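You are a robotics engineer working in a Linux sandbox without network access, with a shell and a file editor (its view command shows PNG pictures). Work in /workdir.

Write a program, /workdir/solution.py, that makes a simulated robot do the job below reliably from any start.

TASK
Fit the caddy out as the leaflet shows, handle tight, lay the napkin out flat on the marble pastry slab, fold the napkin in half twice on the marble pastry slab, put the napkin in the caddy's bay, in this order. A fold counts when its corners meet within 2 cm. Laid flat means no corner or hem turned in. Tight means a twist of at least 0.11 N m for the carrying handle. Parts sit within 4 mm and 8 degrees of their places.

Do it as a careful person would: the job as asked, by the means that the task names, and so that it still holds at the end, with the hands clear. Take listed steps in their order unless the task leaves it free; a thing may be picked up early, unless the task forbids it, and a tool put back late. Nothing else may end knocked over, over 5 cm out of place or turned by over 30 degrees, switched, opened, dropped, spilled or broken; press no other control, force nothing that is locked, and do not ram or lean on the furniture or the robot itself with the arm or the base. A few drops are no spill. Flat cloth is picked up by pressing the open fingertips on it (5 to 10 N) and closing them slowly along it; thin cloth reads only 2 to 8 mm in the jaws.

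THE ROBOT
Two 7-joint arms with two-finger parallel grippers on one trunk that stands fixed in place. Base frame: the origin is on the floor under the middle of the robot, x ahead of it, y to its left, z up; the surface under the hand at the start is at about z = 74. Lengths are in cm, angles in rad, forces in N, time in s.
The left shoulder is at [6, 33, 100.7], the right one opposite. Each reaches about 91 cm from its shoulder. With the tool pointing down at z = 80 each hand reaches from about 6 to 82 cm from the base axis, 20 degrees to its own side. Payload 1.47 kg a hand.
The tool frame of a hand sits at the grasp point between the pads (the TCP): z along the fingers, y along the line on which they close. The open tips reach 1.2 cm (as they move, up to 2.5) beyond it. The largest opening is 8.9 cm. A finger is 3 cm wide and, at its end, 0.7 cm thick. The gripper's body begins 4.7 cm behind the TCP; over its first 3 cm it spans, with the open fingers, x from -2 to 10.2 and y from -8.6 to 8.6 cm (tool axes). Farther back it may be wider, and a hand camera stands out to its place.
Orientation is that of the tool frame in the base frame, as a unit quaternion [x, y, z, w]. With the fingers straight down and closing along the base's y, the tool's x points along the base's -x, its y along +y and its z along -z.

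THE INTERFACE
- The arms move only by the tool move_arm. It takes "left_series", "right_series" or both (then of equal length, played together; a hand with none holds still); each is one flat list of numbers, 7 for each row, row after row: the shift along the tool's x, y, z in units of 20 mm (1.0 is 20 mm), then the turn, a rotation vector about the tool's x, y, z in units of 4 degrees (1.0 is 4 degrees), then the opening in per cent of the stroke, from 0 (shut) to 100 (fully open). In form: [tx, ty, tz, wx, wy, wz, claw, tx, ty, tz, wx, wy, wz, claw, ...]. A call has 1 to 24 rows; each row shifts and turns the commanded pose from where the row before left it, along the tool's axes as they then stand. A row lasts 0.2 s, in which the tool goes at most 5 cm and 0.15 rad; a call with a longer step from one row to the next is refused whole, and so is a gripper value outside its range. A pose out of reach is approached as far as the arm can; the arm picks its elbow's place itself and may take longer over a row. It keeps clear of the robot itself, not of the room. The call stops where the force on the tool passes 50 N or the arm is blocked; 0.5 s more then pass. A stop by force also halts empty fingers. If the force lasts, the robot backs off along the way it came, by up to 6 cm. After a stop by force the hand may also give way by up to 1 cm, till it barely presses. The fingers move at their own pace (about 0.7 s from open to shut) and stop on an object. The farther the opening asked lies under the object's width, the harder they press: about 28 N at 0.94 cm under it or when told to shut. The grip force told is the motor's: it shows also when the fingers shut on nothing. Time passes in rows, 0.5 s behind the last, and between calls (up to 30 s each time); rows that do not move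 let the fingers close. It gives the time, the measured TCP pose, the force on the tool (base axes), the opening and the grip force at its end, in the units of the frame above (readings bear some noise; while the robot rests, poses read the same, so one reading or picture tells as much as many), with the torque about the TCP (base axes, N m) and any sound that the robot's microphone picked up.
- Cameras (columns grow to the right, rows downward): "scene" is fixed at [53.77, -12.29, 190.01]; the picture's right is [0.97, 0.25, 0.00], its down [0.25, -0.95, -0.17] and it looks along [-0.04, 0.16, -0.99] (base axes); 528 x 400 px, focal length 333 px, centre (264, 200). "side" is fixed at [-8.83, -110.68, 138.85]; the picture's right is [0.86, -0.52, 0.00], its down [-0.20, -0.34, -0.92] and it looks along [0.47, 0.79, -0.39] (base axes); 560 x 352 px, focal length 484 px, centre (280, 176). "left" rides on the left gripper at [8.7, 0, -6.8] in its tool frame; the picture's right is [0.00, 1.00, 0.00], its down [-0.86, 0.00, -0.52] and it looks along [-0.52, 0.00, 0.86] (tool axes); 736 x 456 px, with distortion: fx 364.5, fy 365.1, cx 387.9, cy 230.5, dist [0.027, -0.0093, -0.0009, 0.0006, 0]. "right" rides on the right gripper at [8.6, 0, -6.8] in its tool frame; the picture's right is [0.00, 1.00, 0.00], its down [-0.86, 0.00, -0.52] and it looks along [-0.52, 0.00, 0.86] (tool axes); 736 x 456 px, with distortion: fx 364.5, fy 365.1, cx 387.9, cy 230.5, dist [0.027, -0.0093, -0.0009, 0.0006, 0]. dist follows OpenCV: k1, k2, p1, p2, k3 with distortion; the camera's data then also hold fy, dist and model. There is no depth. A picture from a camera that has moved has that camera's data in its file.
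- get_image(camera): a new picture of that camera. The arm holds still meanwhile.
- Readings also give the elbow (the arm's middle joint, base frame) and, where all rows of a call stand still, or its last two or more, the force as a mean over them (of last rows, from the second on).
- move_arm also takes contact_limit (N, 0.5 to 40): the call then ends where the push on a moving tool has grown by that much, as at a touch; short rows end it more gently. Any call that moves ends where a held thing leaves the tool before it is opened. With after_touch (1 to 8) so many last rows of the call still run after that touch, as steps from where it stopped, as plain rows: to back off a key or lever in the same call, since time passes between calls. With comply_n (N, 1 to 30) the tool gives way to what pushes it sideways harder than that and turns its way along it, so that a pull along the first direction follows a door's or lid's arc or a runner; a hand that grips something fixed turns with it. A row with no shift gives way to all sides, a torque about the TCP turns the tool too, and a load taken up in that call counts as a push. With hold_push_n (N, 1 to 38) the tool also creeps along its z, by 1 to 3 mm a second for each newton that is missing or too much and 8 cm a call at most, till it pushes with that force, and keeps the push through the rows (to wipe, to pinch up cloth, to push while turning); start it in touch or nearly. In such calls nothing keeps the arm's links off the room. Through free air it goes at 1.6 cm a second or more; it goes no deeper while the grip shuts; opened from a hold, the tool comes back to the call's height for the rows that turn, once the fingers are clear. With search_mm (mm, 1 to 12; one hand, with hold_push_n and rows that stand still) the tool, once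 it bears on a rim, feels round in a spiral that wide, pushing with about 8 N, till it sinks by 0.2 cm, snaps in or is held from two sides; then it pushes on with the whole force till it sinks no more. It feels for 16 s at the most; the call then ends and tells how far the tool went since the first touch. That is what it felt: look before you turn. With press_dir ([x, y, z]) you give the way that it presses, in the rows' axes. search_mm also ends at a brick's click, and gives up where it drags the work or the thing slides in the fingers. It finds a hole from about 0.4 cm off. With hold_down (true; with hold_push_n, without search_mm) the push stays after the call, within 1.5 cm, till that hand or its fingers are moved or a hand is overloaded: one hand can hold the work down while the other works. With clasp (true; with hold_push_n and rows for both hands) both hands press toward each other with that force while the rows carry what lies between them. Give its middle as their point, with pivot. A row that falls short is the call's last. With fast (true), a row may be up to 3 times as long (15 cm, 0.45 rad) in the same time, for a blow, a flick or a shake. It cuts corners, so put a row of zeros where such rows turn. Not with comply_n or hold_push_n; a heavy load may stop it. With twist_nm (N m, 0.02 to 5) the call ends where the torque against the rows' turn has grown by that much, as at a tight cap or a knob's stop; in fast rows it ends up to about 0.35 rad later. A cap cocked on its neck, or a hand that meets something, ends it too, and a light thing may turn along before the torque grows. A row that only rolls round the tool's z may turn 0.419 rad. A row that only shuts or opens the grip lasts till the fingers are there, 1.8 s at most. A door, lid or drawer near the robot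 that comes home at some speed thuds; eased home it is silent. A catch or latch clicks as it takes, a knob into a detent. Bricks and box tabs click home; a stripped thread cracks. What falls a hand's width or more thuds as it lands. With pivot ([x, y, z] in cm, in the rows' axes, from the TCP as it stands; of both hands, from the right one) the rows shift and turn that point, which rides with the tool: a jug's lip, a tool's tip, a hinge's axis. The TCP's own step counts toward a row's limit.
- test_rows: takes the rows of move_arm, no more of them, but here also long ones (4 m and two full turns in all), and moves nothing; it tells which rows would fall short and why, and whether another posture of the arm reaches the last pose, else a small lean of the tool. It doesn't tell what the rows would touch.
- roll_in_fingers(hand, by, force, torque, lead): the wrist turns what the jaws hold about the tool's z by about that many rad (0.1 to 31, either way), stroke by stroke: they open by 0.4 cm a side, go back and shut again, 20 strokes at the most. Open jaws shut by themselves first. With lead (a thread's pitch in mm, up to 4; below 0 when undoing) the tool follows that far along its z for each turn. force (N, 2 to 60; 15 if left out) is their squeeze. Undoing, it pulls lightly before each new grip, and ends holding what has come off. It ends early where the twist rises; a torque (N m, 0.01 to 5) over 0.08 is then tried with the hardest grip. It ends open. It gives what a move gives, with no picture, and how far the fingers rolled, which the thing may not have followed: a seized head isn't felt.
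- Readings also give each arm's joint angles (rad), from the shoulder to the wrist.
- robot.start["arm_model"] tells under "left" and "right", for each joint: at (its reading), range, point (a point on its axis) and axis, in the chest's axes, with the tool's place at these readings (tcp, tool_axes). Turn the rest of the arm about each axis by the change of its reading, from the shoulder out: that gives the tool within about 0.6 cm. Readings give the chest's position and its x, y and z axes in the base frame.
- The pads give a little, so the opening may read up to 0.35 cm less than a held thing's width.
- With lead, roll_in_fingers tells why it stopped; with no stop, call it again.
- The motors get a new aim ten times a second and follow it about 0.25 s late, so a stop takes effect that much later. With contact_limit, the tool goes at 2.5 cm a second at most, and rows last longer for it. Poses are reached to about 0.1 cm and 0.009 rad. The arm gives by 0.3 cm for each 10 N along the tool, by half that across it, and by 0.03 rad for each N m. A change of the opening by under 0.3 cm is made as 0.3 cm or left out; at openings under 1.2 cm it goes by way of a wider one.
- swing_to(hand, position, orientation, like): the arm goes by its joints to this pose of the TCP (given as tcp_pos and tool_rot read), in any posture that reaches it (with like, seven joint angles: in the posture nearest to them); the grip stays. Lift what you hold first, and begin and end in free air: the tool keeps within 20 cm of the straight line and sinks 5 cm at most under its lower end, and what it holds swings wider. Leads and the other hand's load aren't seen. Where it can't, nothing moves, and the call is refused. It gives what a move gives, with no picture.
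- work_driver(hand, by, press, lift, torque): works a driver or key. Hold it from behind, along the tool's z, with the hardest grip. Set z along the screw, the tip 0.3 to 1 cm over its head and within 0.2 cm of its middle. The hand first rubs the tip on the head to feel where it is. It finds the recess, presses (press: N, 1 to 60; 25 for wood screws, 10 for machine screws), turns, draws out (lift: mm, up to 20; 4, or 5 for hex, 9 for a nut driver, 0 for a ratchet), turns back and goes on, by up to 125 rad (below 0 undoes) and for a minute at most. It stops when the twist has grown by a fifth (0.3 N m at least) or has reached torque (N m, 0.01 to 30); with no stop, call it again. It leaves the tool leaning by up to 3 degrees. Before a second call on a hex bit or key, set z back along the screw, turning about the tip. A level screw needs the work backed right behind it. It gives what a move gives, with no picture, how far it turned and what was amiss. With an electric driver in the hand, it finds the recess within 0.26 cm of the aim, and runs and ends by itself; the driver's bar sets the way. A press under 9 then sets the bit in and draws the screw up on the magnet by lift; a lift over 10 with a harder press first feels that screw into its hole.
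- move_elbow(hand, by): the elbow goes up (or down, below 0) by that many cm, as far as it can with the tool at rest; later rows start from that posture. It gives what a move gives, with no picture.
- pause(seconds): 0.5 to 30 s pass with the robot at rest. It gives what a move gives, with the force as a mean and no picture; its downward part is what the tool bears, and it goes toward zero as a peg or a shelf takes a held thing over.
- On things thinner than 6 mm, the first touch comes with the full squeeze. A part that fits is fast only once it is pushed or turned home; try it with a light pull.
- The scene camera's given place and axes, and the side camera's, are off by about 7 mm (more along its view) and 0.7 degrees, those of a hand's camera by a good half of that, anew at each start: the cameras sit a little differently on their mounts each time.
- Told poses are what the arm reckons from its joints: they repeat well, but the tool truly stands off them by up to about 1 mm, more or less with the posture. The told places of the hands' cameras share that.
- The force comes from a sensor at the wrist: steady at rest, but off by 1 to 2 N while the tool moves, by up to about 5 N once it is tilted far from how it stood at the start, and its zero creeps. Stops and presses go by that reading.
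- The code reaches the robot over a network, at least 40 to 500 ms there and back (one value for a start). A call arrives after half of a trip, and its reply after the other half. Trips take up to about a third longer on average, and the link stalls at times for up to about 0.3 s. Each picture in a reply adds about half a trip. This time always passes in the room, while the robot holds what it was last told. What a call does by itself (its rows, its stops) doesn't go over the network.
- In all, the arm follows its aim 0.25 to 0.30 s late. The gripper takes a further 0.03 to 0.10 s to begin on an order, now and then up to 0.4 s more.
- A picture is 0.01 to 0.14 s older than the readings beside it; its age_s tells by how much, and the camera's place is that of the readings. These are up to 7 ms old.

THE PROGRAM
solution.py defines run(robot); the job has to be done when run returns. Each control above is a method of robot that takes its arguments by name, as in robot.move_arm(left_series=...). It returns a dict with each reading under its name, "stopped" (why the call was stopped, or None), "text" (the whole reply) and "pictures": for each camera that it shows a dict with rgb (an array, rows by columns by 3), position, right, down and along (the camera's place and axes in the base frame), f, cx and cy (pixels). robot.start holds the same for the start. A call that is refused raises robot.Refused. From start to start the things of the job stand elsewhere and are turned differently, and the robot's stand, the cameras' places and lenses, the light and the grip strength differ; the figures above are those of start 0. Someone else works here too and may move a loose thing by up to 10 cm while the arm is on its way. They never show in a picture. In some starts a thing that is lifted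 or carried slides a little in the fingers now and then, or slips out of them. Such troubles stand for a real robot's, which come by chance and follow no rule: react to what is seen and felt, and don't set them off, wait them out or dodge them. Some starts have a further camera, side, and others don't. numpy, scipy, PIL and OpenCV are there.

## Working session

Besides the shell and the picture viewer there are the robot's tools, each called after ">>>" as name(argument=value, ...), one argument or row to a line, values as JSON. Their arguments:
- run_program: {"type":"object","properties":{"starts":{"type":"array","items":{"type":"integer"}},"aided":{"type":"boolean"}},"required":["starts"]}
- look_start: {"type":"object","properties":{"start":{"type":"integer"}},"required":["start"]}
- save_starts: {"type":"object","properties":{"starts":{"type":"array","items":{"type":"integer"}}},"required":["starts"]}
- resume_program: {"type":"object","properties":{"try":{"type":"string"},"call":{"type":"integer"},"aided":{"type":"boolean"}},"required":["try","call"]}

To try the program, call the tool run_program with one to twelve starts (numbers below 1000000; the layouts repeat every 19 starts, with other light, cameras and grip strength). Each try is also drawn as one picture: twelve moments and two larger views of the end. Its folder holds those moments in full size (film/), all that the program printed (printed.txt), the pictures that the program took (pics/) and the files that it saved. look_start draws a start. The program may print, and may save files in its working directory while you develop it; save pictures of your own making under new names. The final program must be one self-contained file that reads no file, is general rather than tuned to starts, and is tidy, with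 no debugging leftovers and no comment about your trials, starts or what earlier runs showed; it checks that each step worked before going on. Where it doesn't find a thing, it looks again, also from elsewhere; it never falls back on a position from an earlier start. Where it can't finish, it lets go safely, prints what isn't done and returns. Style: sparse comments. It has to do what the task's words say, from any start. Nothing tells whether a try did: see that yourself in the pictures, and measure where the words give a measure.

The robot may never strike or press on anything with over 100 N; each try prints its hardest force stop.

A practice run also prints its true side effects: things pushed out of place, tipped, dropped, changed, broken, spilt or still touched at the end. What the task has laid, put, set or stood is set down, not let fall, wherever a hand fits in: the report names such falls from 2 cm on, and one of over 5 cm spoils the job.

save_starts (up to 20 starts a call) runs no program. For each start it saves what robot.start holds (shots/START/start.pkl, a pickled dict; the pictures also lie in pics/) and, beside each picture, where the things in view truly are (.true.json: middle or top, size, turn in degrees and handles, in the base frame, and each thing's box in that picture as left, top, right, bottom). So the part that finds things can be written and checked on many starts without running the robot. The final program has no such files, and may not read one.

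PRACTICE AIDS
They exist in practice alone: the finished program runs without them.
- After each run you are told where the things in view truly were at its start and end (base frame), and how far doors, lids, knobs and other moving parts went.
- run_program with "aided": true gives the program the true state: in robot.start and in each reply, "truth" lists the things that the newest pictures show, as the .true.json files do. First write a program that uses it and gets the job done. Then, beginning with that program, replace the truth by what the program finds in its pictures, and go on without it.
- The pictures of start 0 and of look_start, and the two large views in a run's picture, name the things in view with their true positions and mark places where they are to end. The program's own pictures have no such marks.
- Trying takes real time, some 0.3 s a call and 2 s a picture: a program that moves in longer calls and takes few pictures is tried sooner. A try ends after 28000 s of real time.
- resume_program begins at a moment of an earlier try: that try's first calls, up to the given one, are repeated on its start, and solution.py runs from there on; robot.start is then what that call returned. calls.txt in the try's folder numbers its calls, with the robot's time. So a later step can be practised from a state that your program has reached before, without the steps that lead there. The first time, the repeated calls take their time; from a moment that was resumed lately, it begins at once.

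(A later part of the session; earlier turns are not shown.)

View /tmp/a.png

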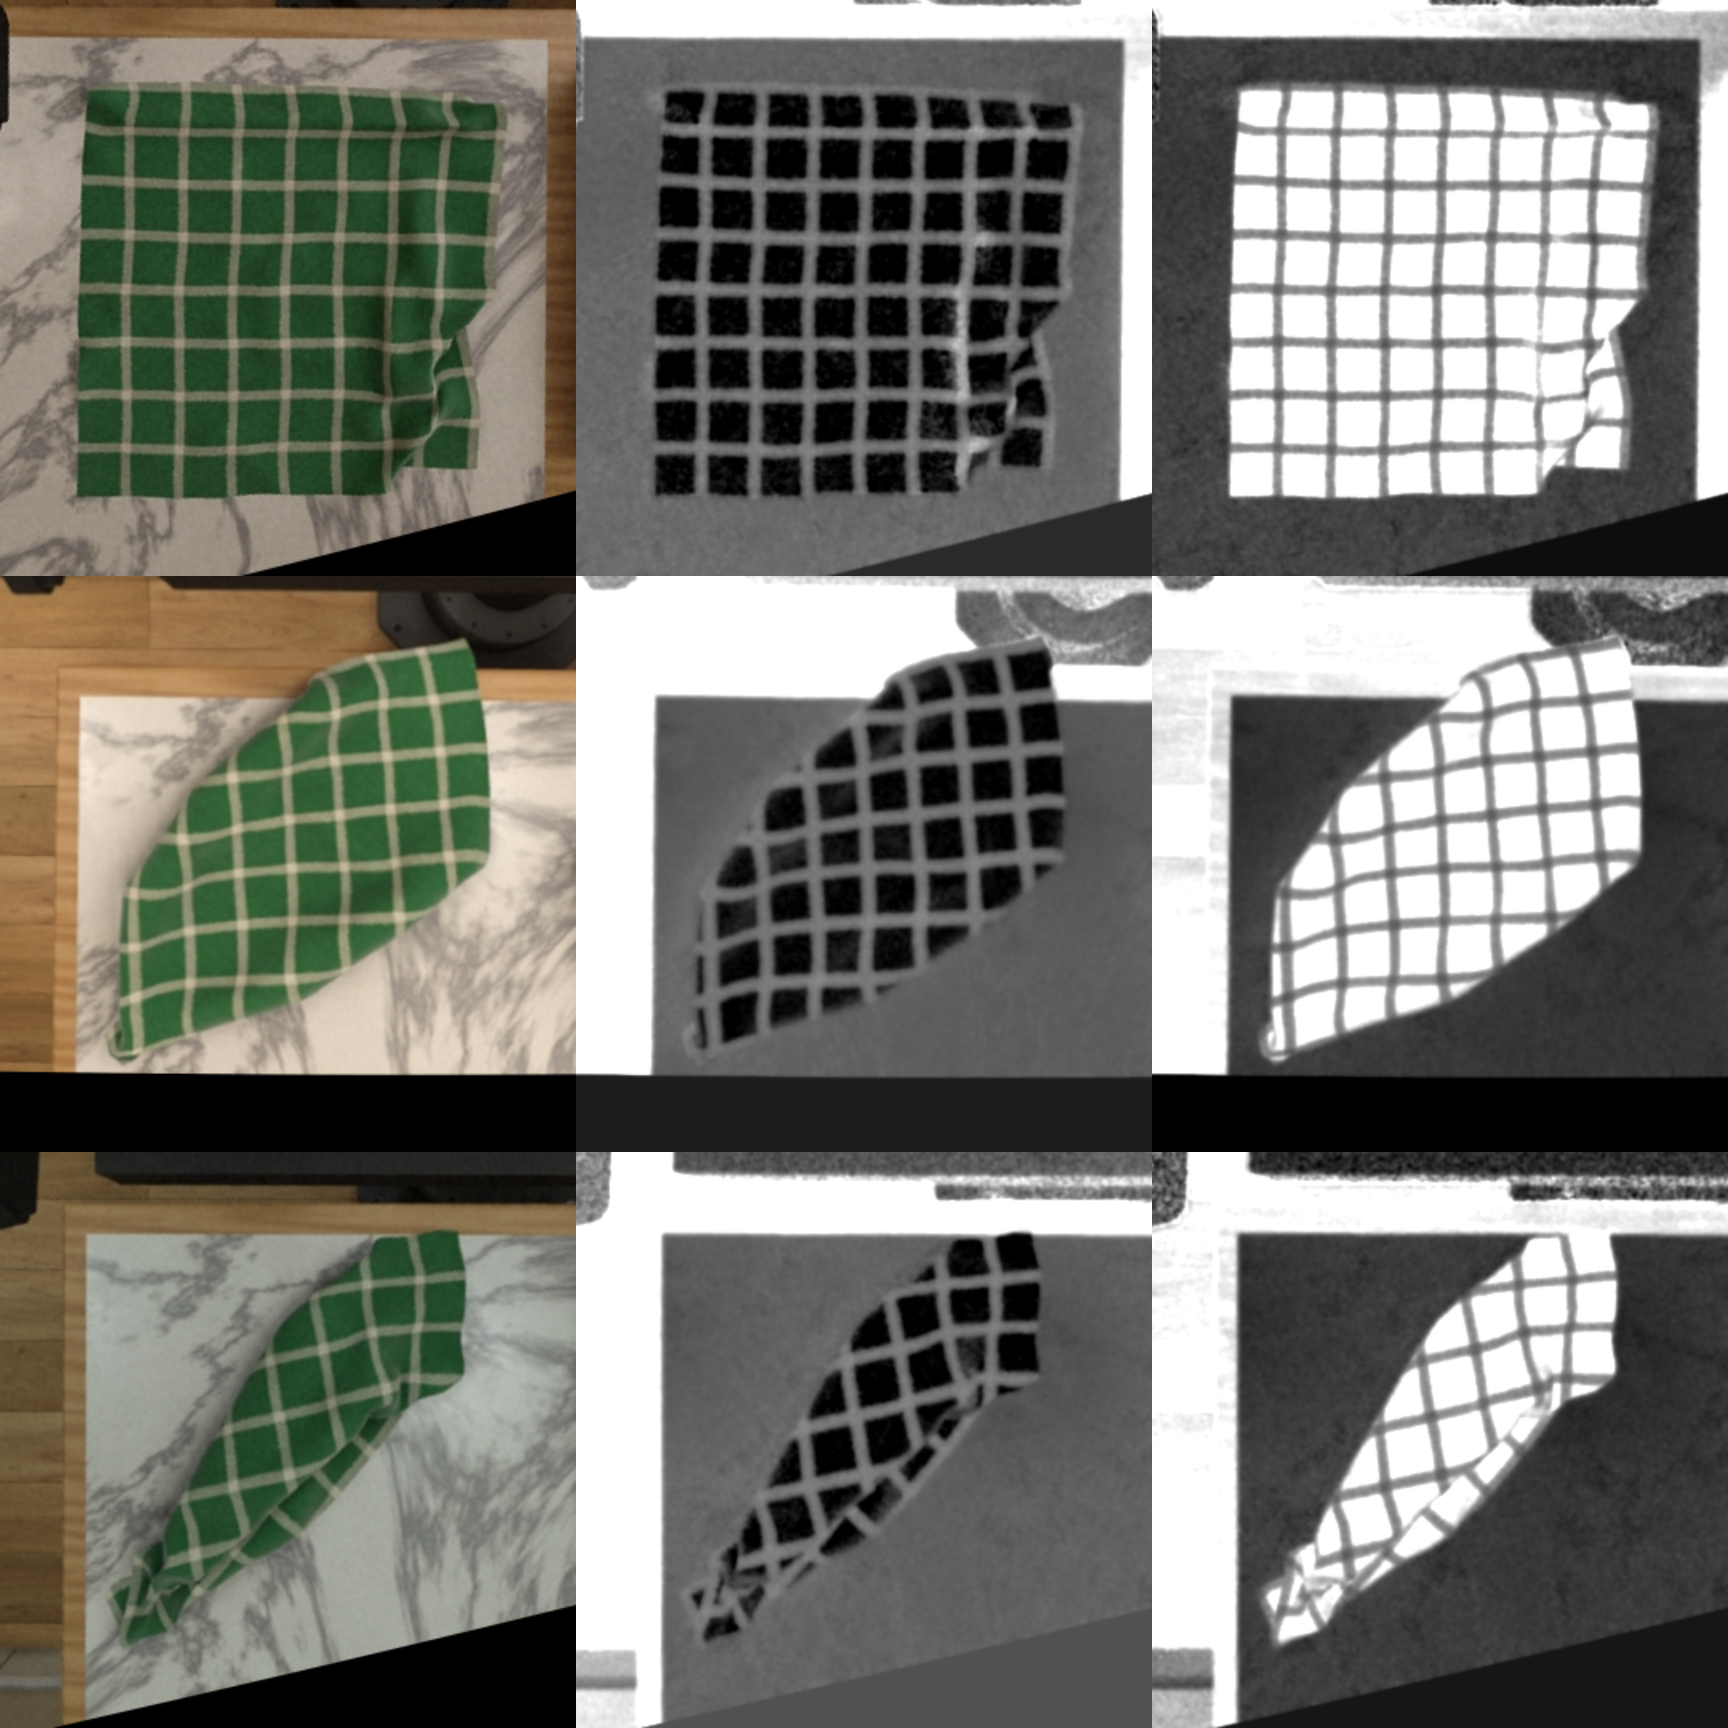

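```bash
cd /workdir && wc -l src/*.py && cat src/core.py
```

```text
  232 src/cloth_do.py
  137 src/cloth_see.py
  410 src/core.py
   31 src/dbg.py
   32 src/exp1.py
   16 src/exp2.py
   13 src/exp3.py
   47 src/exp4.py
    9 src/exp5.py
   21 src/exp6.py
  379 src/parts_do.py
  236 src/parts_see.py
  153 src/room.py
  165 src/survey.py
 1881 total
"""Fits out the table caddy, then lays out, folds and stows the napkin."""
import copy
import itertools
import math
from functools import cached_property

import cv2
import numpy as np
from scipy import ndimage
from scipy.optimize import least_squares
from scipy.spatial.transform import Rotation

HANDS = ("left", "right")
UP = np.array([0.0, 0.0, 1.0])
STROKE = 8.9
TIP, FINGER = 2.45, 1.5
CAMERA = np.array([8.7, 0, -6.8])


class Failed(Exception):
    """A step that cannot be done."""


class Halted(Exception):
    """A move that ended before its goal."""


# ---------------------------------------------------------------- geometry

def unit(v):
    v = np.asarray(v, float)
    return v / (np.linalg.norm(v, axis=-1, keepdims=True) + 1e-12)


def norm(v):
    return float(np.linalg.norm(v))


def wrap(angle):
    return (angle + np.pi) % (2 * np.pi) - np.pi


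def ray(angle):
    return np.array([math.cos(angle), math.sin(angle)])


def bearing(v):
    return math.atan2(v[1], v[0])


def across(v):
    return np.array([-v[1], v[0]])


def at(xy, z):
    xy = np.asarray(xy, float)[..., :2]
    return np.concatenate([xy, np.broadcast_to(z, xy.shape[:-1])[..., None]], -1)


def ramp(value, zero, one):
    return np.clip((value - zero) / (one - zero), 0, 1)


def turn(rotvec):
    return Rotation.from_rotvec(rotvec).as_matrix()


def rotvec(matrix):
    return Rotation.from_matrix(matrix).as_rotvec()


def swing(start, end):
    """The rotation vector of the shortest turn from one direction to another."""
    normal = np.cross(start, end)
    return unit(normal) * math.atan2(norm(normal), np.dot(start, end))


def tool(heading, lean=0.0, toward=None):
    """Tool axes with the camera's side at `heading` and the fingers leaning toward `toward`."""
    c, s = ray(heading)
    toward = heading if toward is None else toward
    tilt = np.stack([lean * np.sin(toward), -lean * np.cos(toward), 0 * lean], -1)
    return turn(tilt) @ np.array([[c, s, 0], [s, -c, 0], [0, 0, -1.0]])


def split(axes):
    """Tool axes as (swing away from straight down, heading)."""
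    tilt = swing(-UP, axes[:, 2])
    return tilt, bearing(turn(-tilt) @ axes[:, 0])


def aimed(eye, target, heading):
    """The pose at which the hand's camera stands at `eye` and has `target` in the clear part of its picture."""
    axes = tool(heading)
    axes = turn(swing(axes @ (-0.36, 0, 0.93), target - eye)) @ axes
    return eye - axes @ CAMERA, axes


def tip_length(width):
    return float(np.interp(width, [0, 1.7, 3.5, 5.3, 7.1, 8.9], [2.45, 2.52, 2.44, 2.25, 1.83, 1.22]))


def lattice(*axes):
    return np.stack(np.meshgrid(*axes, indexing="ij"), -1).reshape(-1, len(axes)).astype(float)


class Rect:
    def __init__(self, centre, angle, size=(0, 0)):
        self.centre, self.angle, self.size = np.asarray(centre, float)[:2], angle, np.asarray(size, float)
        self.axes = np.array([ray(angle), across(ray(angle))])

    def local(self, xy):
        return (np.asarray(xy, float)[..., :2] - self.centre) @ self.axes.T

    def world(self, local):
        return self.centre + np.asarray(local, float)[..., :2] @ self.axes

    def margin(self, xy):
        """How far inside the rectangle; below zero outside."""
        return (self.size / 2 - abs(self.local(xy))).min(-1)

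    def corners(self):
        return self.world(np.array([(-1, -1), (1, -1), (1, 1), (-1, 1)]) * self.size / 2)


# ---------------------------------------------------------------- pictures

def pixel_values(image, pixels):
    flat = pixels.astype(np.float32).reshape(-1, 2)
    values = cv2.remap(image, np.resize(flat, (len(flat) // 512 + 1, 512, 2)), None, cv2.INTER_LINEAR)
    return values.reshape((-1,) + image.shape[2:])[:len(flat)].reshape(pixels.shape[:-1] + image.shape[2:])


class View:
    """A picture with the place of its camera."""

    def __init__(self, picture, hand=None, pose=None, width=None, mount=None, white=None):
        self.rgb = np.asarray(picture["rgb"])
        self.hand, self.pose, self.width, self.white = hand, pose, width, white
        axes = np.array([picture["right"], picture["down"], picture["along"]], float).T
        self.told = (np.array(picture["position"], float), Rotation.from_matrix(axes).as_matrix())
        self.focal = np.array([picture["f"], picture.get("fy", picture["f"])], float)
        self.centre = np.array([picture["cx"], picture["cy"]], float) - 0.5
        self.dist = np.array(picture.get("dist", np.zeros(5)), float)
        self.correct(np.zeros(6) if mount is None else mount)
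        self.clear = np.ones(self.rgb.shape[:2], np.float32)
        if pose is not None:
            half, tip = width / 2, tip_length(width) + 0.3
            for side in (-1, 1):
                corners = [(x, side * y, z) for x in (-1.8, 1.8)
                           for y, z in ((half - 0.2, tip), (half + 1.2, tip), (half - 0.2, -4.7),
                                        (half + 2.4, tip - 4.2), (half + 4.4, -4.7))]
                self.hide(pose[0] + np.array(corners) @ pose[1].T)

    def correct(self, mount):
        origin, axes = self.told
        self.origin, self.axes = origin + axes @ mount[:3], axes @ turn(mount[3:])
        return self

    def hide(self, points):
        cv2.fillConvexPoly(self.clear, cv2.convexHull(self.project(points).round().astype(np.int32)), 0)

    def without(self, hulls):
        """The same picture with these bodies masked."""
        view = copy.copy(self)
        view.clear = self.clear.copy()
        for points in hulls:
            if ((points - self.origin) @ self.axes[:, 2]).min() > 1:
                view.hide(points)
        return view

    def _distort(self, x, y):
        k1, k2, p1, p2, k3 = self.dist
        x, y = np.clip(x, -9, 9), np.clip(y, -9, 9)
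        r2 = np.minimum(x * x + y * y, 2.5)
        gain = 1 + r2 * (k1 + r2 * (k2 + r2 * k3))
        return (x * gain + 2 * p1 * x * y + p2 * (r2 + 2 * x * x),
                y * gain + p1 * (r2 + 2 * y * y) + 2 * p2 * x * y)

    def project(self, points):
        local = (np.asarray(points, float) - self.origin) @ self.axes
        depth = np.maximum(local[..., 2], 1e-3)
        x, y = self._distort(local[..., 0] / depth, local[..., 1] / depth)
        return np.stack([x, y], -1) * self.focal + self.centre

    def sample(self, image, points):
        return pixel_values(image, self.project(points))

    def sees(self, points):
        return self.sample(self.clear, points) > 0.99

    @cached_property
    def soft(self):
        return cv2.GaussianBlur(self.rgb.astype(np.float32), (0, 0), 0.8) + 4

    @cached_property
    def paints(self):
        """How much each pixel looks like each of the things' surfaces, from 0 to 1."""
        red, light, blue = np.moveaxis(np.log(self.soft / np.float32(self.white)), -1, 0)
        red, blue = red - light, blue - light
        walnut = ramp(red + 0.6 * blue, 0.09, 0.16) * ramp(light, -0.45, -0.7)
        return {"silver": ramp(blue, -0.2, -0.08) * ramp(red, 0.14, 0.07) * ramp(light, -1.3, -0.9),
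                "cream": ramp(light, -0.95, -0.65) * ramp(blue, -0.48, -0.33),
                "black": ramp(light, -0.85, -1.25) * (1 - walnut * ramp(blue, -0.35, -0.25)),
                "green": ramp(red + 0.38 * blue, -0.04, -0.12) * ramp(red, 0.17, 0.1),
                "yellow": ramp(blue, -0.42, -0.62) * ramp(red, 0.07, 0.13) * ramp(red + 0.4 * blue, 0.05, 0.0),
                "walnut": walnut, "dark": ramp(light, -0.6, -1.0)}


class Grid:
    """A level map: rows run along x, columns along y."""

    def __init__(self, centre, half, step, z):
        self.step, self.z = step, z
        self.corner = np.asarray(centre[:2], float) - half
        self.shape = tuple(int(round(n)) + 1 for n in 2 * np.broadcast_to(half, 2) / step)
        self.xy = self.place(np.moveaxis(np.indices(self.shape), 0, -1))
        self.points = at(self.xy, z)

    def place(self, cells):
        return self.corner + np.asarray(cells, float) * self.step

    def cell(self, xy):
        return (np.asarray(xy, float)[..., :2] - self.corner) / self.step

    def read(self, image, xy):
        return pixel_values(image.astype(np.float32), self.cell(xy)[..., ::-1])


def fit_edges(views, curves, spread, reaches=(6, 3.5, 2.5)):
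    """Shifts a model onto the edges in the pictures; gives the shift and the share of edges found in place.

    curves(view, shift) gives the edge points in sight as a function of the shift, and their directions.
    Each picture may also be off by about a pixel as a whole.
    """
    count, spread = len(spread), np.array(spread, float)
    x = np.zeros(count + 2 * len(views))
    for reach in reaches:
        steps, slopes, gaps, weights, total = np.arange(-reach, reach + 0.1, 0.5), [], [], [], 0
        for index, view in enumerate(views):
            points, ways = curves(view, x[:count] * spread)
            pixels = view.project(points(x[:count] * spread))
            normals = unit(view.project(points(x[:count] * spread) + 0.01 * ways) - pixels)[:, ::-1] * (-1, 1)
            slope, own = np.zeros((len(pixels), len(x))), slice(count + 2 * index, count + 2 * index + 2)
            for i, nudge in enumerate(0.01 * np.eye(count)):
                slope[:, i] = 100 * ((view.project(points((x[:count] + nudge) * spread)) - pixels) * normals).sum(1)
            slope[:, own] = 0.6 * normals
            probes = (pixels + 0.6 * x[own])[:, None] + steps[:, None] * normals[:, None]
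            ahead, behind = (pixel_values(view.soft, probes + side * normals[:, None]) for side in (1, -1))
            change = (ahead - behind) / (ahead + behind + 1).mean(1, keepdims=True)
            change = 2 * np.linalg.norm(2 * change - change[..., 1:2] * (1.6, 1.3, 1.6), axis=-1)
            peak = np.argmax(change * np.exp(-0.7 * (steps / reach) ** 2), 1)
            strength = change[np.arange(len(peak)), peak]
            near = np.maximum(change - 0.7 * strength[:, None], 0) * (abs(steps - steps[peak, None]) < 2.1) + 1e-9
            seen = pixel_values(view.clear, probes).min(1) > 0.99
            slopes.append(slope)
            gaps.append(near @ steps / near.sum(1) + slope @ x)
            weights.append(seen * ramp(strength, 0.05, 0.14))
            total += seen.sum()
        slopes, gaps, weights = map(np.concatenate, (slopes, gaps, weights))
        for _ in range(8):
            misfit = slopes @ x - gaps
            trust = 0.5 * weights / (1 + (misfit / (0.25 * reach)) ** 2)
            x = np.linalg.solve(slopes.T * trust @ slopes + np.eye(len(x)), slopes.T * trust @ gaps)
    return x[:count] * spread, float(weights @ ramp(abs(misfit), 1.6, 0.8) / max(total, 20))


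# ---------------------------------------------------------------- robot

class Rig:
    """The two arms and their cameras, addressed by poses in the base frame."""

    def __init__(self, robot):
        self.robot, self.state = robot, robot.start
        self.grip = dict.fromkeys(HANDS, 100.0)
        self.mount, self.white = {}, {}
        chest = np.array(robot.start["chest position"], float)
        model = robot.start["arm_model"]
        self.shoulder = {hand: chest + model[hand]["point"][0] for hand in HANDS}
        self.sense = {hand: -np.sign(np.dot(model[hand]["axis"][6], model[hand]["tool_axes"][2]))
                      for hand in HANDS}
        self.table = 74.0

    def pose(self, hand):
        return (np.array(self.state[hand + "_tcp_pos"], float),
                Rotation.from_quat(self.state[hand + "_tool_rot"]).as_matrix())

    def width(self, hand):
        return float(self.state[hand + "_gripper_width"])

    def force(self, hand):
        return np.array(self.state.get(hand + "_mean force", self.state[hand + "_ft_force"]), float)

    def outward(self, hand, point):
        return bearing(np.asarray(point)[:2] - self.shoulder[hand][:2])

    def wrist(self, hand):
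        """How far the camera's side is turned from pointing away from the shoulder."""
        position, axes = self.pose(hand)
        joint = self.sense[hand] * self.state[hand + "_joint angles"][6]
        return joint + wrap(split(axes)[1] - self.outward(hand, position) - joint)

    def slack(self, hand, position, axes):
        """How much farther the arm could stretch, or fold, at this pose."""
        arm = position - 24.7 * axes[..., 2] - self.shoulder[hand]
        along = (arm * axes[..., 2]).sum(-1)
        stretch = np.hypot(along, np.sqrt((arm * arm).sum(-1) - along ** 2) - 7.6)
        return np.min([64.4 - stretch, np.linalg.norm(arm[..., :2], axis=-1) - 20.0, position[..., 0] - 21.0], axis=0)

    def in_reach(self, hand, position, axes):
        """The nearest pose toward or away from the shoulder that the arm reaches."""
        shifts = np.arange(-40, 40, 0.5)
        positions = position + np.outer(shifts, at(ray(self.outward(hand, position)), 0))
        return positions[np.argmax(np.minimum(self.slack(hand, positions, axes), 0.6) - 0.01 * abs(shifts))], axes

    def call(self, name, **arguments):
        try:
            self.state = getattr(self.robot, name)(**arguments)
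        except self.robot.Refused as refusal:
            raise Halted(str(refusal)) from refusal
        return self.state["stopped"]

    def look(self, camera):
        hand = ()
        if camera in HANDS:
            self.call("pause", seconds=0.5)
            hand = camera, self.pose(camera), self.width(camera), self.mount.get(camera)
        return View(self.picture(camera), *hand, white=self.white.get(camera))

    def picture(self, camera):
        return self.robot.get_image(camera=camera)["pictures"][camera]

    def leg(self, hand, start, end, wrist, step):
        """The poses between two poses, turning the way that the wrist can."""
        (p0, r0), (p1, r1) = start, end
        (swing0, heading0), (swing1, heading1) = split(r0), split(r1)
        spin = wrap(heading1 - heading0)
        after = wrist + spin - wrap(self.outward(hand, p1) - self.outward(hand, p0))
        if abs(after) > max(np.pi, abs(wrist)) and abs(spin) > 0.15:
            spin, after = spin - math.copysign(2 * np.pi, after), after - math.copysign(2 * np.pi, after)
        tilt = norm(swing1 - swing0)
        turning = math.hypot(spin, tilt) + 0.3 * min(abs(spin), tilt)
        count = max(norm(p1 - p0) / step, turning / 0.145, 1)

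        def pose_at(t):
            return p0 + t * (p1 - p0), turn(swing0 + t * (swing1 - swing0)) @ tool(heading0 + t * spin)

        return math.ceil(count - 1e-6), pose_at, after

    def trace(self, stations, step=4.5):
        """Each hand's (position, axes, grip) row by row, through stations that give hands such a triple.

        None keeps a value; a station may also give its own "step" and a least number of "rows".
        """
        hands = [hand for hand in HANDS if any(hand in station for station in stations)]
        trace = {hand: [(*self.pose(hand), self.grip[hand])] for hand in hands}
        wrist = {hand: self.wrist(hand) for hand in hands}
        for station in stations:
            legs = {}
            for hand in hands:
                given = tuple(station.get(hand, ())) + (None,) * 3
                position, axes, grip = (old if new is None else new for old, new in zip(trace[hand][-1], given))
                rows, pose_at, wrist[hand] = self.leg(hand, trace[hand][-1][:2], (position, axes), wrist[hand],
                                                      station.get("step", step))
                legs[hand] = rows, pose_at, float(np.clip(grip, 0, 100))
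            count = max(max(rows for rows, _, _ in legs.values()), station.get("rows", 1))
            for hand, (_, pose_at, grip) in legs.items():
                trace[hand] += [(*pose_at((i + 1) / count), grip) for i in range(count)]
        return trace

    def play(self, rows, **options):
        """Runs rows for one hand or both; tells whether they ended at a touch that was asked for."""
        total = len(next(iter(rows.values())))
        size = math.ceil(total / math.ceil(total / 24))
        for first in range(0, total, size):
            parts = {hand: part[first:first + size] for hand, part in rows.items()}
            self.grip.update({hand: part[-1][6] for hand, part in parts.items()})
            stopped = self.call("move_arm", **options, **{hand + "_series": [float(v) for row in part for v in row]
                                                          for hand, part in parts.items()})
            if stopped and any(words in stopped for words in ("passed its limit", "blocked", "left the tool")):
                raise Halted(stopped)
            if stopped:
                return True
        return False

    def move(self, stations, step=4.5, **options):
        traces = self.trace(stations, step)
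        touched = self.play({hand: [[*(r0.T @ (p1 - p0) / 2), *(np.degrees(rotvec(r0.T @ r1)) / 4), grip]
                                    for (p0, r0, _), (p1, r1, grip) in zip(trace, trace[1:])]
                             for hand, trace in traces.items()}, **options)
        if not options and any(norm(self.pose(hand)[0] - trace[-1][0]) > 1.5 for hand, trace in traces.items()):
            raise Halted("a pose is out of reach")
        return touched

    def go(self, hand, *stops, step=4.5, **options):
        return self.move([{hand: stop} for stop in stops], step, **options)

    def above(self, hand, height, grip=None):
        """The hand's pose, raised if it is lower than this over the table."""
        position, axes = self.pose(hand)
        return *self.in_reach(hand, at(position, max(position[2], self.table + height)), axes), grip

    def over(self, hand, spot, height, offset=(0, 0)):
        """The pose for a picture of a spot on the table."""
        eye = at(np.add(spot[:2], offset), self.table + height)
        return self.in_reach(hand, *aimed(eye, at(spot, self.table), self.outward(hand, spot)))

    def parked(self, hand):
        side = np.sign(self.shoulder[hand][1])
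        return at(self.shoulder[hand][:2] + [34, 10 * side], self.table + 34), tool(0.3 * side, 0.25)
```

```bash
cd /workdir && cat src/survey.py src/room.py
```

```text
# ---------------------------------------------------------------- the table

SLAB = (47.0, 45.0)
LEAFLET, LEAFLET_HEIGHT = (19.3, 42.0), 26.5


def greenness(rgb):
    logs = np.log(cv2.GaussianBlur(rgb.astype(np.float32), (0, 0), 0.8) + 6)
    return logs[..., 1] - np.maximum(logs[..., 0], logs[..., 2])


def fit_rectangle(grid, inside, size, rim):
    """The rectangle of a given size that best holds the positive cells and is rimmed by negative ones."""
    window = Grid((0, 0), np.ceil(norm(size) / 2 + rim), grid.step, 0)

    def best_at(angle):
        depth = Rect((0, 0), angle, size).margin(window.xy)
        inner, outer = depth > 0, (depth <= 0) & (depth > -rim)
        edge = inner & (depth < rim)
        kernel = inner / inner.sum() / 2 + edge / edge.sum() / 4 - outer / outer.sum() / 4
        score = cv2.filter2D(inside, -1, kernel.astype(np.float32), borderType=cv2.BORDER_CONSTANT)
        cell = np.unravel_index(np.argmax(score), score.shape)
        return float(score[cell]), angle, cell

    rough = max(best_at(angle) for angle in np.radians(np.arange(-90, 90, 4)))[1]
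    score, angle, cell = max(best_at(rough + change) for change in np.radians(np.arange(-3, 4)))
    return Rect(grid.place(cell), angle, size), score


def fit_outline(views, rect, z, edges, spread, reaches=(6, 3.5, 2.5)):
    """A level thing's place and height, fitted to edges(eye): points and directions in its own frame."""
    def moved(shift):
        return Rect(rect.centre + shift[:2], rect.angle + shift[2], rect.size)

    def curves(view, shift):
        points, ways = edges(at(moved(shift).local(view.origin), view.origin[2] - z))
        return (lambda shift: at(moved(shift).world(points), z + shift[3] + points[:, 2]),
                at(ways[:, :2] @ moved(shift).axes, ways[:, 2]))

    shift, share = fit_edges(views, curves, (spread[0], *spread), reaches)
    return moved(shift), z + shift[3], share


def lines(*ends, pitch=1.0):
    """Points along straight lines, and their directions."""
    parts = [np.linspace(a, b, int(norm(np.subtract(b, a)) / pitch) + 3)[1:-1] for a, b in ends]
    return np.concatenate(parts), np.concatenate([np.gradient(part, axis=0) / pitch for part in parts])


def find_slab(views, z):
    """The slab, and the place on it that is farthest from anything else."""
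    grid = Grid((55, 0), (50, 80), 0.5, z)
    votes, weight = np.zeros(grid.shape, np.float32), np.zeros(grid.shape, np.float32)
    cloth = np.zeros(grid.shape, bool)
    for view in views:
        rgb = view.sample(cv2.GaussianBlur(view.rgb, (0, 0), 0.4 + 0.8 * bool(view.hand)), grid.points) + 4.0
        seen, warmth = view.sees(grid.points), np.log(rgb[..., 0] / rgb[..., 2])
        bright = seen & (rgb[..., 1] > 0.55 * np.percentile(rgb[..., 1][seen], 90))
        pale = warmth < np.percentile(warmth[bright], 10) + 0.3
        known = seen & (greenness(rgb) < 0.1)
        votes += known * np.where(pale & bright, 1, np.where(pale, -0.2, -1))
        weight += known
        cloth |= seen & ~known
    slab, score = fit_rectangle(grid, votes / np.maximum(weight, 1), SLAB, 1.5)
    bare = np.minimum(ndimage.distance_transform_edt(~ndimage.binary_opening(cloth)) * grid.step,
                      slab.margin(grid.xy)) - 0.1 * (grid.xy[..., 0] - slab.centre[0])
    return slab if score > 0.5 else None, grid.place(np.unravel_index(np.argmax(bare), grid.shape))


def refine_slab(views, slab, z):
    corners = at(Rect((0, 0), 0, SLAB).corners(), 0)
    edges = lines(*zip(corners, np.roll(corners, 1, 0)))
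    return fit_outline(views, slab, z, lambda eye: edges, (1.5, 0.03, 0.05), (14, 7, 3.5))[0]


def marble_white(view, slab, z):
    points = at(slab.world(lattice(*[np.arange(-20, 21)] * 2)), z)
    rgb = view.sample(view.soft, points)[view.sees(points)]
    rgb = rgb[rgb[:, 1] < 1.05 * rgb[:, 0]]
    return np.median(rgb[rgb[:, 1] >= np.percentile(rgb[:, 1], 60)], 0) if len(rgb) > 50 else None


def find_leaflet(views, slab, z):
    """The tent card: a white face that leans away from the robot."""
    depth, half = LEAFLET[0] / 2, LEAFLET[1] / 2

    def on_face(spots):
        return np.array([(depth * (up - 1), side, LEAFLET_HEIGHT * up) for side, up in spots])

    inside = on_face(lattice(np.linspace(1 - half, half - 1, 7), (0.04, 0.25, 0.5, 0.75, 0.96)))
    outside = np.concatenate([on_face(lattice((-half - 1.5, half + 1.5), np.linspace(0.04, 0.9, 6))),
                              lattice([-depth - 1.5], np.linspace(1 - half, half - 1, 10), [0])])
    pictures = []
    for view in views:
        known = view.clear.copy()
        cv2.fillConvexPoly(known, view.project(at(Rect(slab.centre, slab.angle, slab.size + 2).corners(), z))
                           .round().astype(np.int32), 0)
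        pictures.append(np.dstack([view.paints["silver"] * known, known]))

    def best_of(angles, centres):
        found = []
        for angle in angles:
            marks = 0
            for sign, spots in ((1, inside), (-1, outside)):
                points = at(centres[:, None] + Rect((0, 0), angle).world(spots), z + spots[:, 2])
                white, known = sum(view.sample(picture, points).sum(1) for view, picture in zip(views, pictures)).T
                marks = marks + sign * (white + 5 * (sign < 0)) / (known + 8)
            found.append((marks.max(), angle, *centres[marks.argmax()]))
        return max(found)

    _, angle, *centre = best_of(np.arange(-0.6, 0.61, 0.15), lattice(np.arange(50, 105, 2), np.arange(-60, 70, 2)))
    score, angle, *centre = best_of(angle + np.arange(-0.12, 0.13, 0.03), centre + lattice(*[np.arange(-3, 3.1, 0.5)] * 2))
    a, b, c, d = on_face([(-half, 1), (-half, 0), (half, 0), (half, 1)])
    edges = lines((a, b), (b, c), (c, d))
    leaflet = fit_outline(views, Rect(centre, angle, LEAFLET), z, lambda eye: edges, (1.0, 0.03, 0.05), (8, 5, 3))[0]
    find_leaflet.info = score
    return leaflet if score > 0.25 else None


# Edges of an open finger's outline in the tool's axes: start, end and number of probes.
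FINGER_EDGES = [((0.9, 4.471, 1.191), (-1.0, 4.471, 1.185), 24), ((-1.543, 4.471, 0.6), (-1.559, 4.471, -1.8), 24),
                ((1.503, 5.02, 1.091), (1.503, 4.72, 1.091), 8), ((1.503, 5.184, -0.1), (1.503, 5.184, 0.9), 16)]
MOUNT_SPREAD = np.array([0.25, 0.25, 0.7, 0.0045, 0.0045, 0.0045])


def fit_mount(views):
    """A hand camera's offset on its mount, from where its pictures show the open fingers."""
    view, grey = views[-1], np.mean([view.rgb for view in views], (0, 3)).astype(np.float32)
    points = np.concatenate([np.linspace(a, b, count) for a, b, count in FINGER_EDGES])
    ways = np.concatenate([[np.subtract(b, a)] * count for a, b, count in FINGER_EDGES])
    points, ways = np.concatenate([points, points * (1, -1, 1)]), np.concatenate([ways, ways * (-1, 1, -1)])

    def outline(mount):
        view.correct(mount)
        first, second = (view.project(view.pose[0] + p @ view.pose[1].T) for p in (points, points + 0.01 * ways))
        return first, unit(second - first)[:, ::-1] * (-1, 1)

    soft = cv2.GaussianBlur(np.log(grey + 8), (0, 0), 2.5)
    shifts = lattice(*[np.arange(-60, 61, 3)] * 2)[:, None]
    found = []
    for depth in np.arange(-1.9, 2.0, 0.2):
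        pixels, out = outline(np.array([0, 0, depth, 0, 0, 0]))
        step = pixel_values(soft, pixels + shifts + 4 * out) - pixel_values(soft, pixels + shifts - 4 * out)
        score = np.tanh(step).mean(1)
        found.append((score.max(), depth, pixels + shifts[score.argmax()], out))
    _, depth, pixels, out = max(found, key=lambda item: item[0])
    x = np.array([0.1, 0.1, depth / MOUNT_SPREAD[2], 0, 0, 0, 0])
    for reach in (8, 4, 3):
        steps = np.arange(-reach, reach + 0.1, 0.25)
        profile = pixel_values(grey, pixels[:, None] + steps[:, None] * out[:, None])
        slope = ndimage.gaussian_filter1d(profile, 3, axis=1, order=1, mode="nearest")
        weight = np.maximum(slope - 0.5 * slope.max(1, keepdims=True), 0) + 1e-9
        edges = pixels + (weight @ steps / weight.sum(1))[:, None] * out
        usable = (pixels[:, 1] < grey.shape[0] - reach - 3) & (slope.max(1) > 0.7)

        def misfit(x):
            gaps = ((outline(x[:6] * MOUNT_SPREAD)[0] - edges) * out).sum(1) + 0.2 * x[6]
            return np.concatenate([gaps[usable], 0.3 * x])

        fit = least_squares(misfit, x, loss="soft_l1", f_scale=0.3)
        x = fit.x
        pixels, out = outline(x[:6] * MOUNT_SPREAD)
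    return x[:6] * MOUNT_SPREAD if usable.mean() > 0.7 and np.median(abs(fit.fun)) < 0.4 else None


# ---------------------------------------------------------------- room for the hands

# The hand behind its fingers as spheres (x, y, z, radius) in the tool's axes.
BODY = np.array([(0, 0, -6.7, 2.0), (0, 3.3, -6.7, 2.0), (0, -3.3, -6.7, 2.0), (0, 6.5, -6.8, 2.2),
                 (0, -6.5, -6.8, 2.2), (4.2, 0, -7.0, 2.3), (8.0, 1.6, -7.1, 2.5), (8.0, -1.6, -7.1, 2.5),
                 (6, 0, -12, 3.0), (0, 0, -12, 4.4), (0, 0, -18, 5.2), (0, 0, -25, 5.5)])
FOREARM = np.array([7.6, 15.0, 23.0, 31.0])
ARM_RADII = np.concatenate([BODY[:, 3], np.full(len(FOREARM), 6.0)])
WRIST_RANGE = 2.85
AMPLE = 3.0


def finger_shape(width):
    y, tip = width / 2, tip_length(width)
    one = np.array([(x, y + 0.38, tip - 0.4, 0.42) for x in (-1.1, 0, 1.1)]
                   + [(x, y + 0.6, tip - 1.7, 0.62) for x in (-0.9, 0.9)]
                   + [(x, y + 1.1, tip - 3.4, 1.1) for x in (-0.5, 0.5)] + [(0, y + 2.0, -3.4, 1.9)])
    return np.concatenate([one, one * (1, -1, 1, 1)])


SOLID_HAND = np.concatenate([finger_shape(width) for width in (STROKE, 6, 3, 0)])


class Room:
    """Boxes with rounded sides that the hands keep clear of, and ways between them."""

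    def __init__(self, rig):
        self.rig, self.boxes = rig, {}

    def add(self, name, rect, top, radius=0.0):
        self.boxes[name] = rect, top, radius

    def distance(self, points, skip=()):
        nearest = np.full(points.shape[:-1], 99.0)
        for name, (rect, top, radius) in self.boxes.items():
            if name not in skip:
                beside = np.linalg.norm(np.maximum(abs(rect.local(points)) - rect.size / 2, 0), axis=-1)
                nearest = np.minimum(nearest, np.hypot(np.maximum(beside - radius, 0), np.maximum(points[..., 2] - top, 0)))
        return nearest

    def arm(self, hand, positions, axes):
        body = positions[:, None] + BODY[:, :3] @ axes.transpose(0, 2, 1)
        back = unit(self.rig.shoulder[hand] + 12 * UP - body[:, -1])
        return np.concatenate([body, body[:, -1:] + FOREARM[:, None] * back[:, None]], 1)

    def margins(self, hand, positions, axes, front, skip=(), floor=None):
        """The least room left in each pose by the arm and by the spheres at its front."""
        arm, ahead = self.arm(hand, positions, axes), positions[:, None] + front[:, :3] @ axes.transpose(0, 2, 1)
        room = [4 * self.rig.slack(hand, positions, axes),
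                (self.distance(np.concatenate([arm, ahead], 1), skip) - np.append(ARM_RADII, front[:, 3])).min(1),
                (arm[..., 2] - ARM_RADII).min(1) - max(self.rig.table, floor or 0)]
        if floor:
            room.append((ahead[..., 2] - front[:, 3]).min(1) - floor + 0.4)
        return np.min(room, axis=0)

    def travel(self, hand, goal, front, floor, skip=(), grip=None, wanted=2.0):
        """Takes a hand to a pose by the lowest way that leaves the wanted room."""
        rig = self.rig
        start, ways = rig.pose(hand), []
        lowest = min((p + front[:, :3] @ axes.T)[:, 2].min() - p[2] for p, axes in (start, goal)) - front[:, 3].min()
        pose_at = rig.leg(hand, start, goal, rig.wrist(hand), 1)[1]
        aside = at(across(unit((goal[0] - start[0])[:2])), 0)
        options = lattice((0, 1.5, 3, 5, 8, 12, 17, 26), (0, -6, 6, -12, 12), (0.5, 1, 0))
        for lift, detour, turned in sorted(options, key=lambda option: abs(option) @ (1, 0.15, 0)):
            first, last = (rig.in_reach(hand, at(p, max(p[2], floor + 0.7 - lowest + lift)), axes) for p, axes in (start, goal))
            middle = rig.in_reach(hand, (first[0] + last[0]) / 2 + detour * aside, pose_at(turned)[1])
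            way = [first, (*middle, grip), last, goal]
            trace = rig.trace([{hand: stop} for stop in way], 1.5)[hand]
            positions, axes = (np.array(column) for column in list(zip(*trace))[:2])
            level = np.linalg.norm(positions[:, None, :2] - [start[0][:2], goal[0][:2]], axis=-1).min(1) > 1.0
            level |= np.array([min(norm(r - start[1]), norm(r - goal[1])) > 0.2 for r in axes])
            margin = self.margins(hand, positions, axes, front, skip)[level].min(initial=AMPLE)
            ways.append((margin - 0.002 * len(ways), way))
            if margin > wanted:
                break
        rig.go(hand, *max(ways, key=lambda way: way[0])[1])

    def reach(self, hand, goal, grip=None):
        self.travel(hand, goal, SOLID_HAND, self.rig.table + 9, grip=grip)

    def view(self, hand, spot, height, offset):
        self.reach(hand, self.rig.over(hand, spot, height, offset), 100)
        return self.rig.look(hand)

    def postures(self, grips, leans, front):
        """For hands given as (fingertips, heading, wrist) the best of their (lean, toward): score and axes."""
        options = []
        for hand, (tips, heading, wrist) in grips.items():
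            choices = np.array(leans(hand, tips, heading))
            axes = tool(heading, choices[:, 0], choices[:, 1])
            positions = tips - TIP * axes[..., 2]
            margin = np.minimum(self.margins(hand, positions, axes, front), min(AMPLE, 10 * (WRIST_RANGE - abs(wrist))))
            options.append((margin, choices[:, 0] ** 2, axes, self.arm(hand, positions, axes)))
        score, cost = options[0][:2]
        if len(options) == 2:
            (margin0, cost0, _, arm0), (margin1, cost1, _, arm1) = options
            apart = np.linalg.norm(arm0[:, None, :, None] - arm1[None, :, None], axis=-1)
            apart = (apart - ARM_RADII[:, None] - ARM_RADII).min((2, 3))
            score, cost = np.minimum(np.minimum.outer(margin0, margin1), apart - 1.0), np.add.outer(cost0, cost1)
        best = np.unravel_index(np.argmax(score - 2 * cost + 4 * np.minimum(score, 1)), score.shape)
        return float(score[best] - 0.5 * cost[best]), {hand: option[2][i] for hand, option, i in zip(grips, options, best)}


def calibrate(rig, hand, spot):
    """Finds how a camera sits on its mount, with bare marble behind the fingers."""
    for heading in rig.outward(hand, spot) + np.array([0.0, 0.5]):
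        views = []
        for height in (21, 14):
            position = at(spot + 0.25 * height * ray(heading), rig.table + height)
            rig.go(hand, (*rig.in_reach(hand, position, tool(heading, 0.4)), 100))
            views.append(rig.look(hand))
        rig.mount[hand] = fit_mount(views)
        if rig.mount[hand] is not None:
            return


def survey(rig, room):
    """Finds the slab, the leaflet and the table's height, and calibrates the cameras on the way."""
    for shift in ((0, 0), (10, 0), (0, 12), (0, -12)):
        spots = {hand: rig.shoulder[hand][:2] * (1, 0.75) + (43, 0) + shift for hand in HANDS}
        rig.move([{hand: rig.above(hand, 34, 100) for hand in HANDS},
                  {hand: rig.over(hand, spots[hand], 52, (-10, 0)) for hand in HANDS}])
        views = [rig.look(camera) for camera in ("left", "right", "scene")]
        slab, bare = find_slab(views, rig.table)
        if slab:
            break
    else:
        raise Failed("the marble slab was not found")
    rig.move([{hand: rig.over(hand, spots[hand] * (1, 0.6) + (27, 10), 44, (-36, spots[hand][1] / 2)) for hand in HANDS}])
    views += [rig.look(hand) for hand in HANDS]
    rig.move([{hand: rig.parked(hand) for hand in HANDS}])
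    for hand in HANDS:
        calibrate(rig, hand, bare)
        if hand == "right":
            rig.go(hand, (at(bare, rig.table + 5), tool(rig.outward(hand, bare))))
            if rig.go(hand, (at(bare, rig.table - 1), None), step=0.4, contact_limit=2):
                rig.call("pause", seconds=0.5)
                rig.table = rig.pose(hand)[0][2] - tip_length(rig.width(hand)) + 0.03 * rig.force(hand)[2]
        rig.go(hand, rig.above(hand, 16), rig.parked(hand))
    for view in views:
        view.correct(np.zeros(6) if rig.mount.get(view.hand) is None else rig.mount[view.hand])
    slab = refine_slab([view for view in views if view.hand], slab, rig.table)
    for view in views:
        white = marble_white(view, slab, rig.table)
        view.white = rig.white.setdefault(view.hand or "scene", np.array([215.0, 205, 190]) if white is None else white)
    leaflet = find_leaflet(views, slab, rig.table)
    log(rig, 'survey', slab.centre, slab.angle, rig.table, 'leaf', leaflet and (leaflet.centre, np.degrees(leaflet.angle)), find_leaflet.info, rig.mount, rig.white)
    if leaflet is None:
        raise Failed("the leaflet was not found")
    for level in range(1, 5):
        room.add(f"leaflet {level}", Rect(leaflet.centre, leaflet.angle, (LEAFLET[0] * (1.25 - level / 4), LEAFLET[1])),
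                 rig.table + LEAFLET_HEIGHT * level / 4, 0.3)
    return slab, views
```

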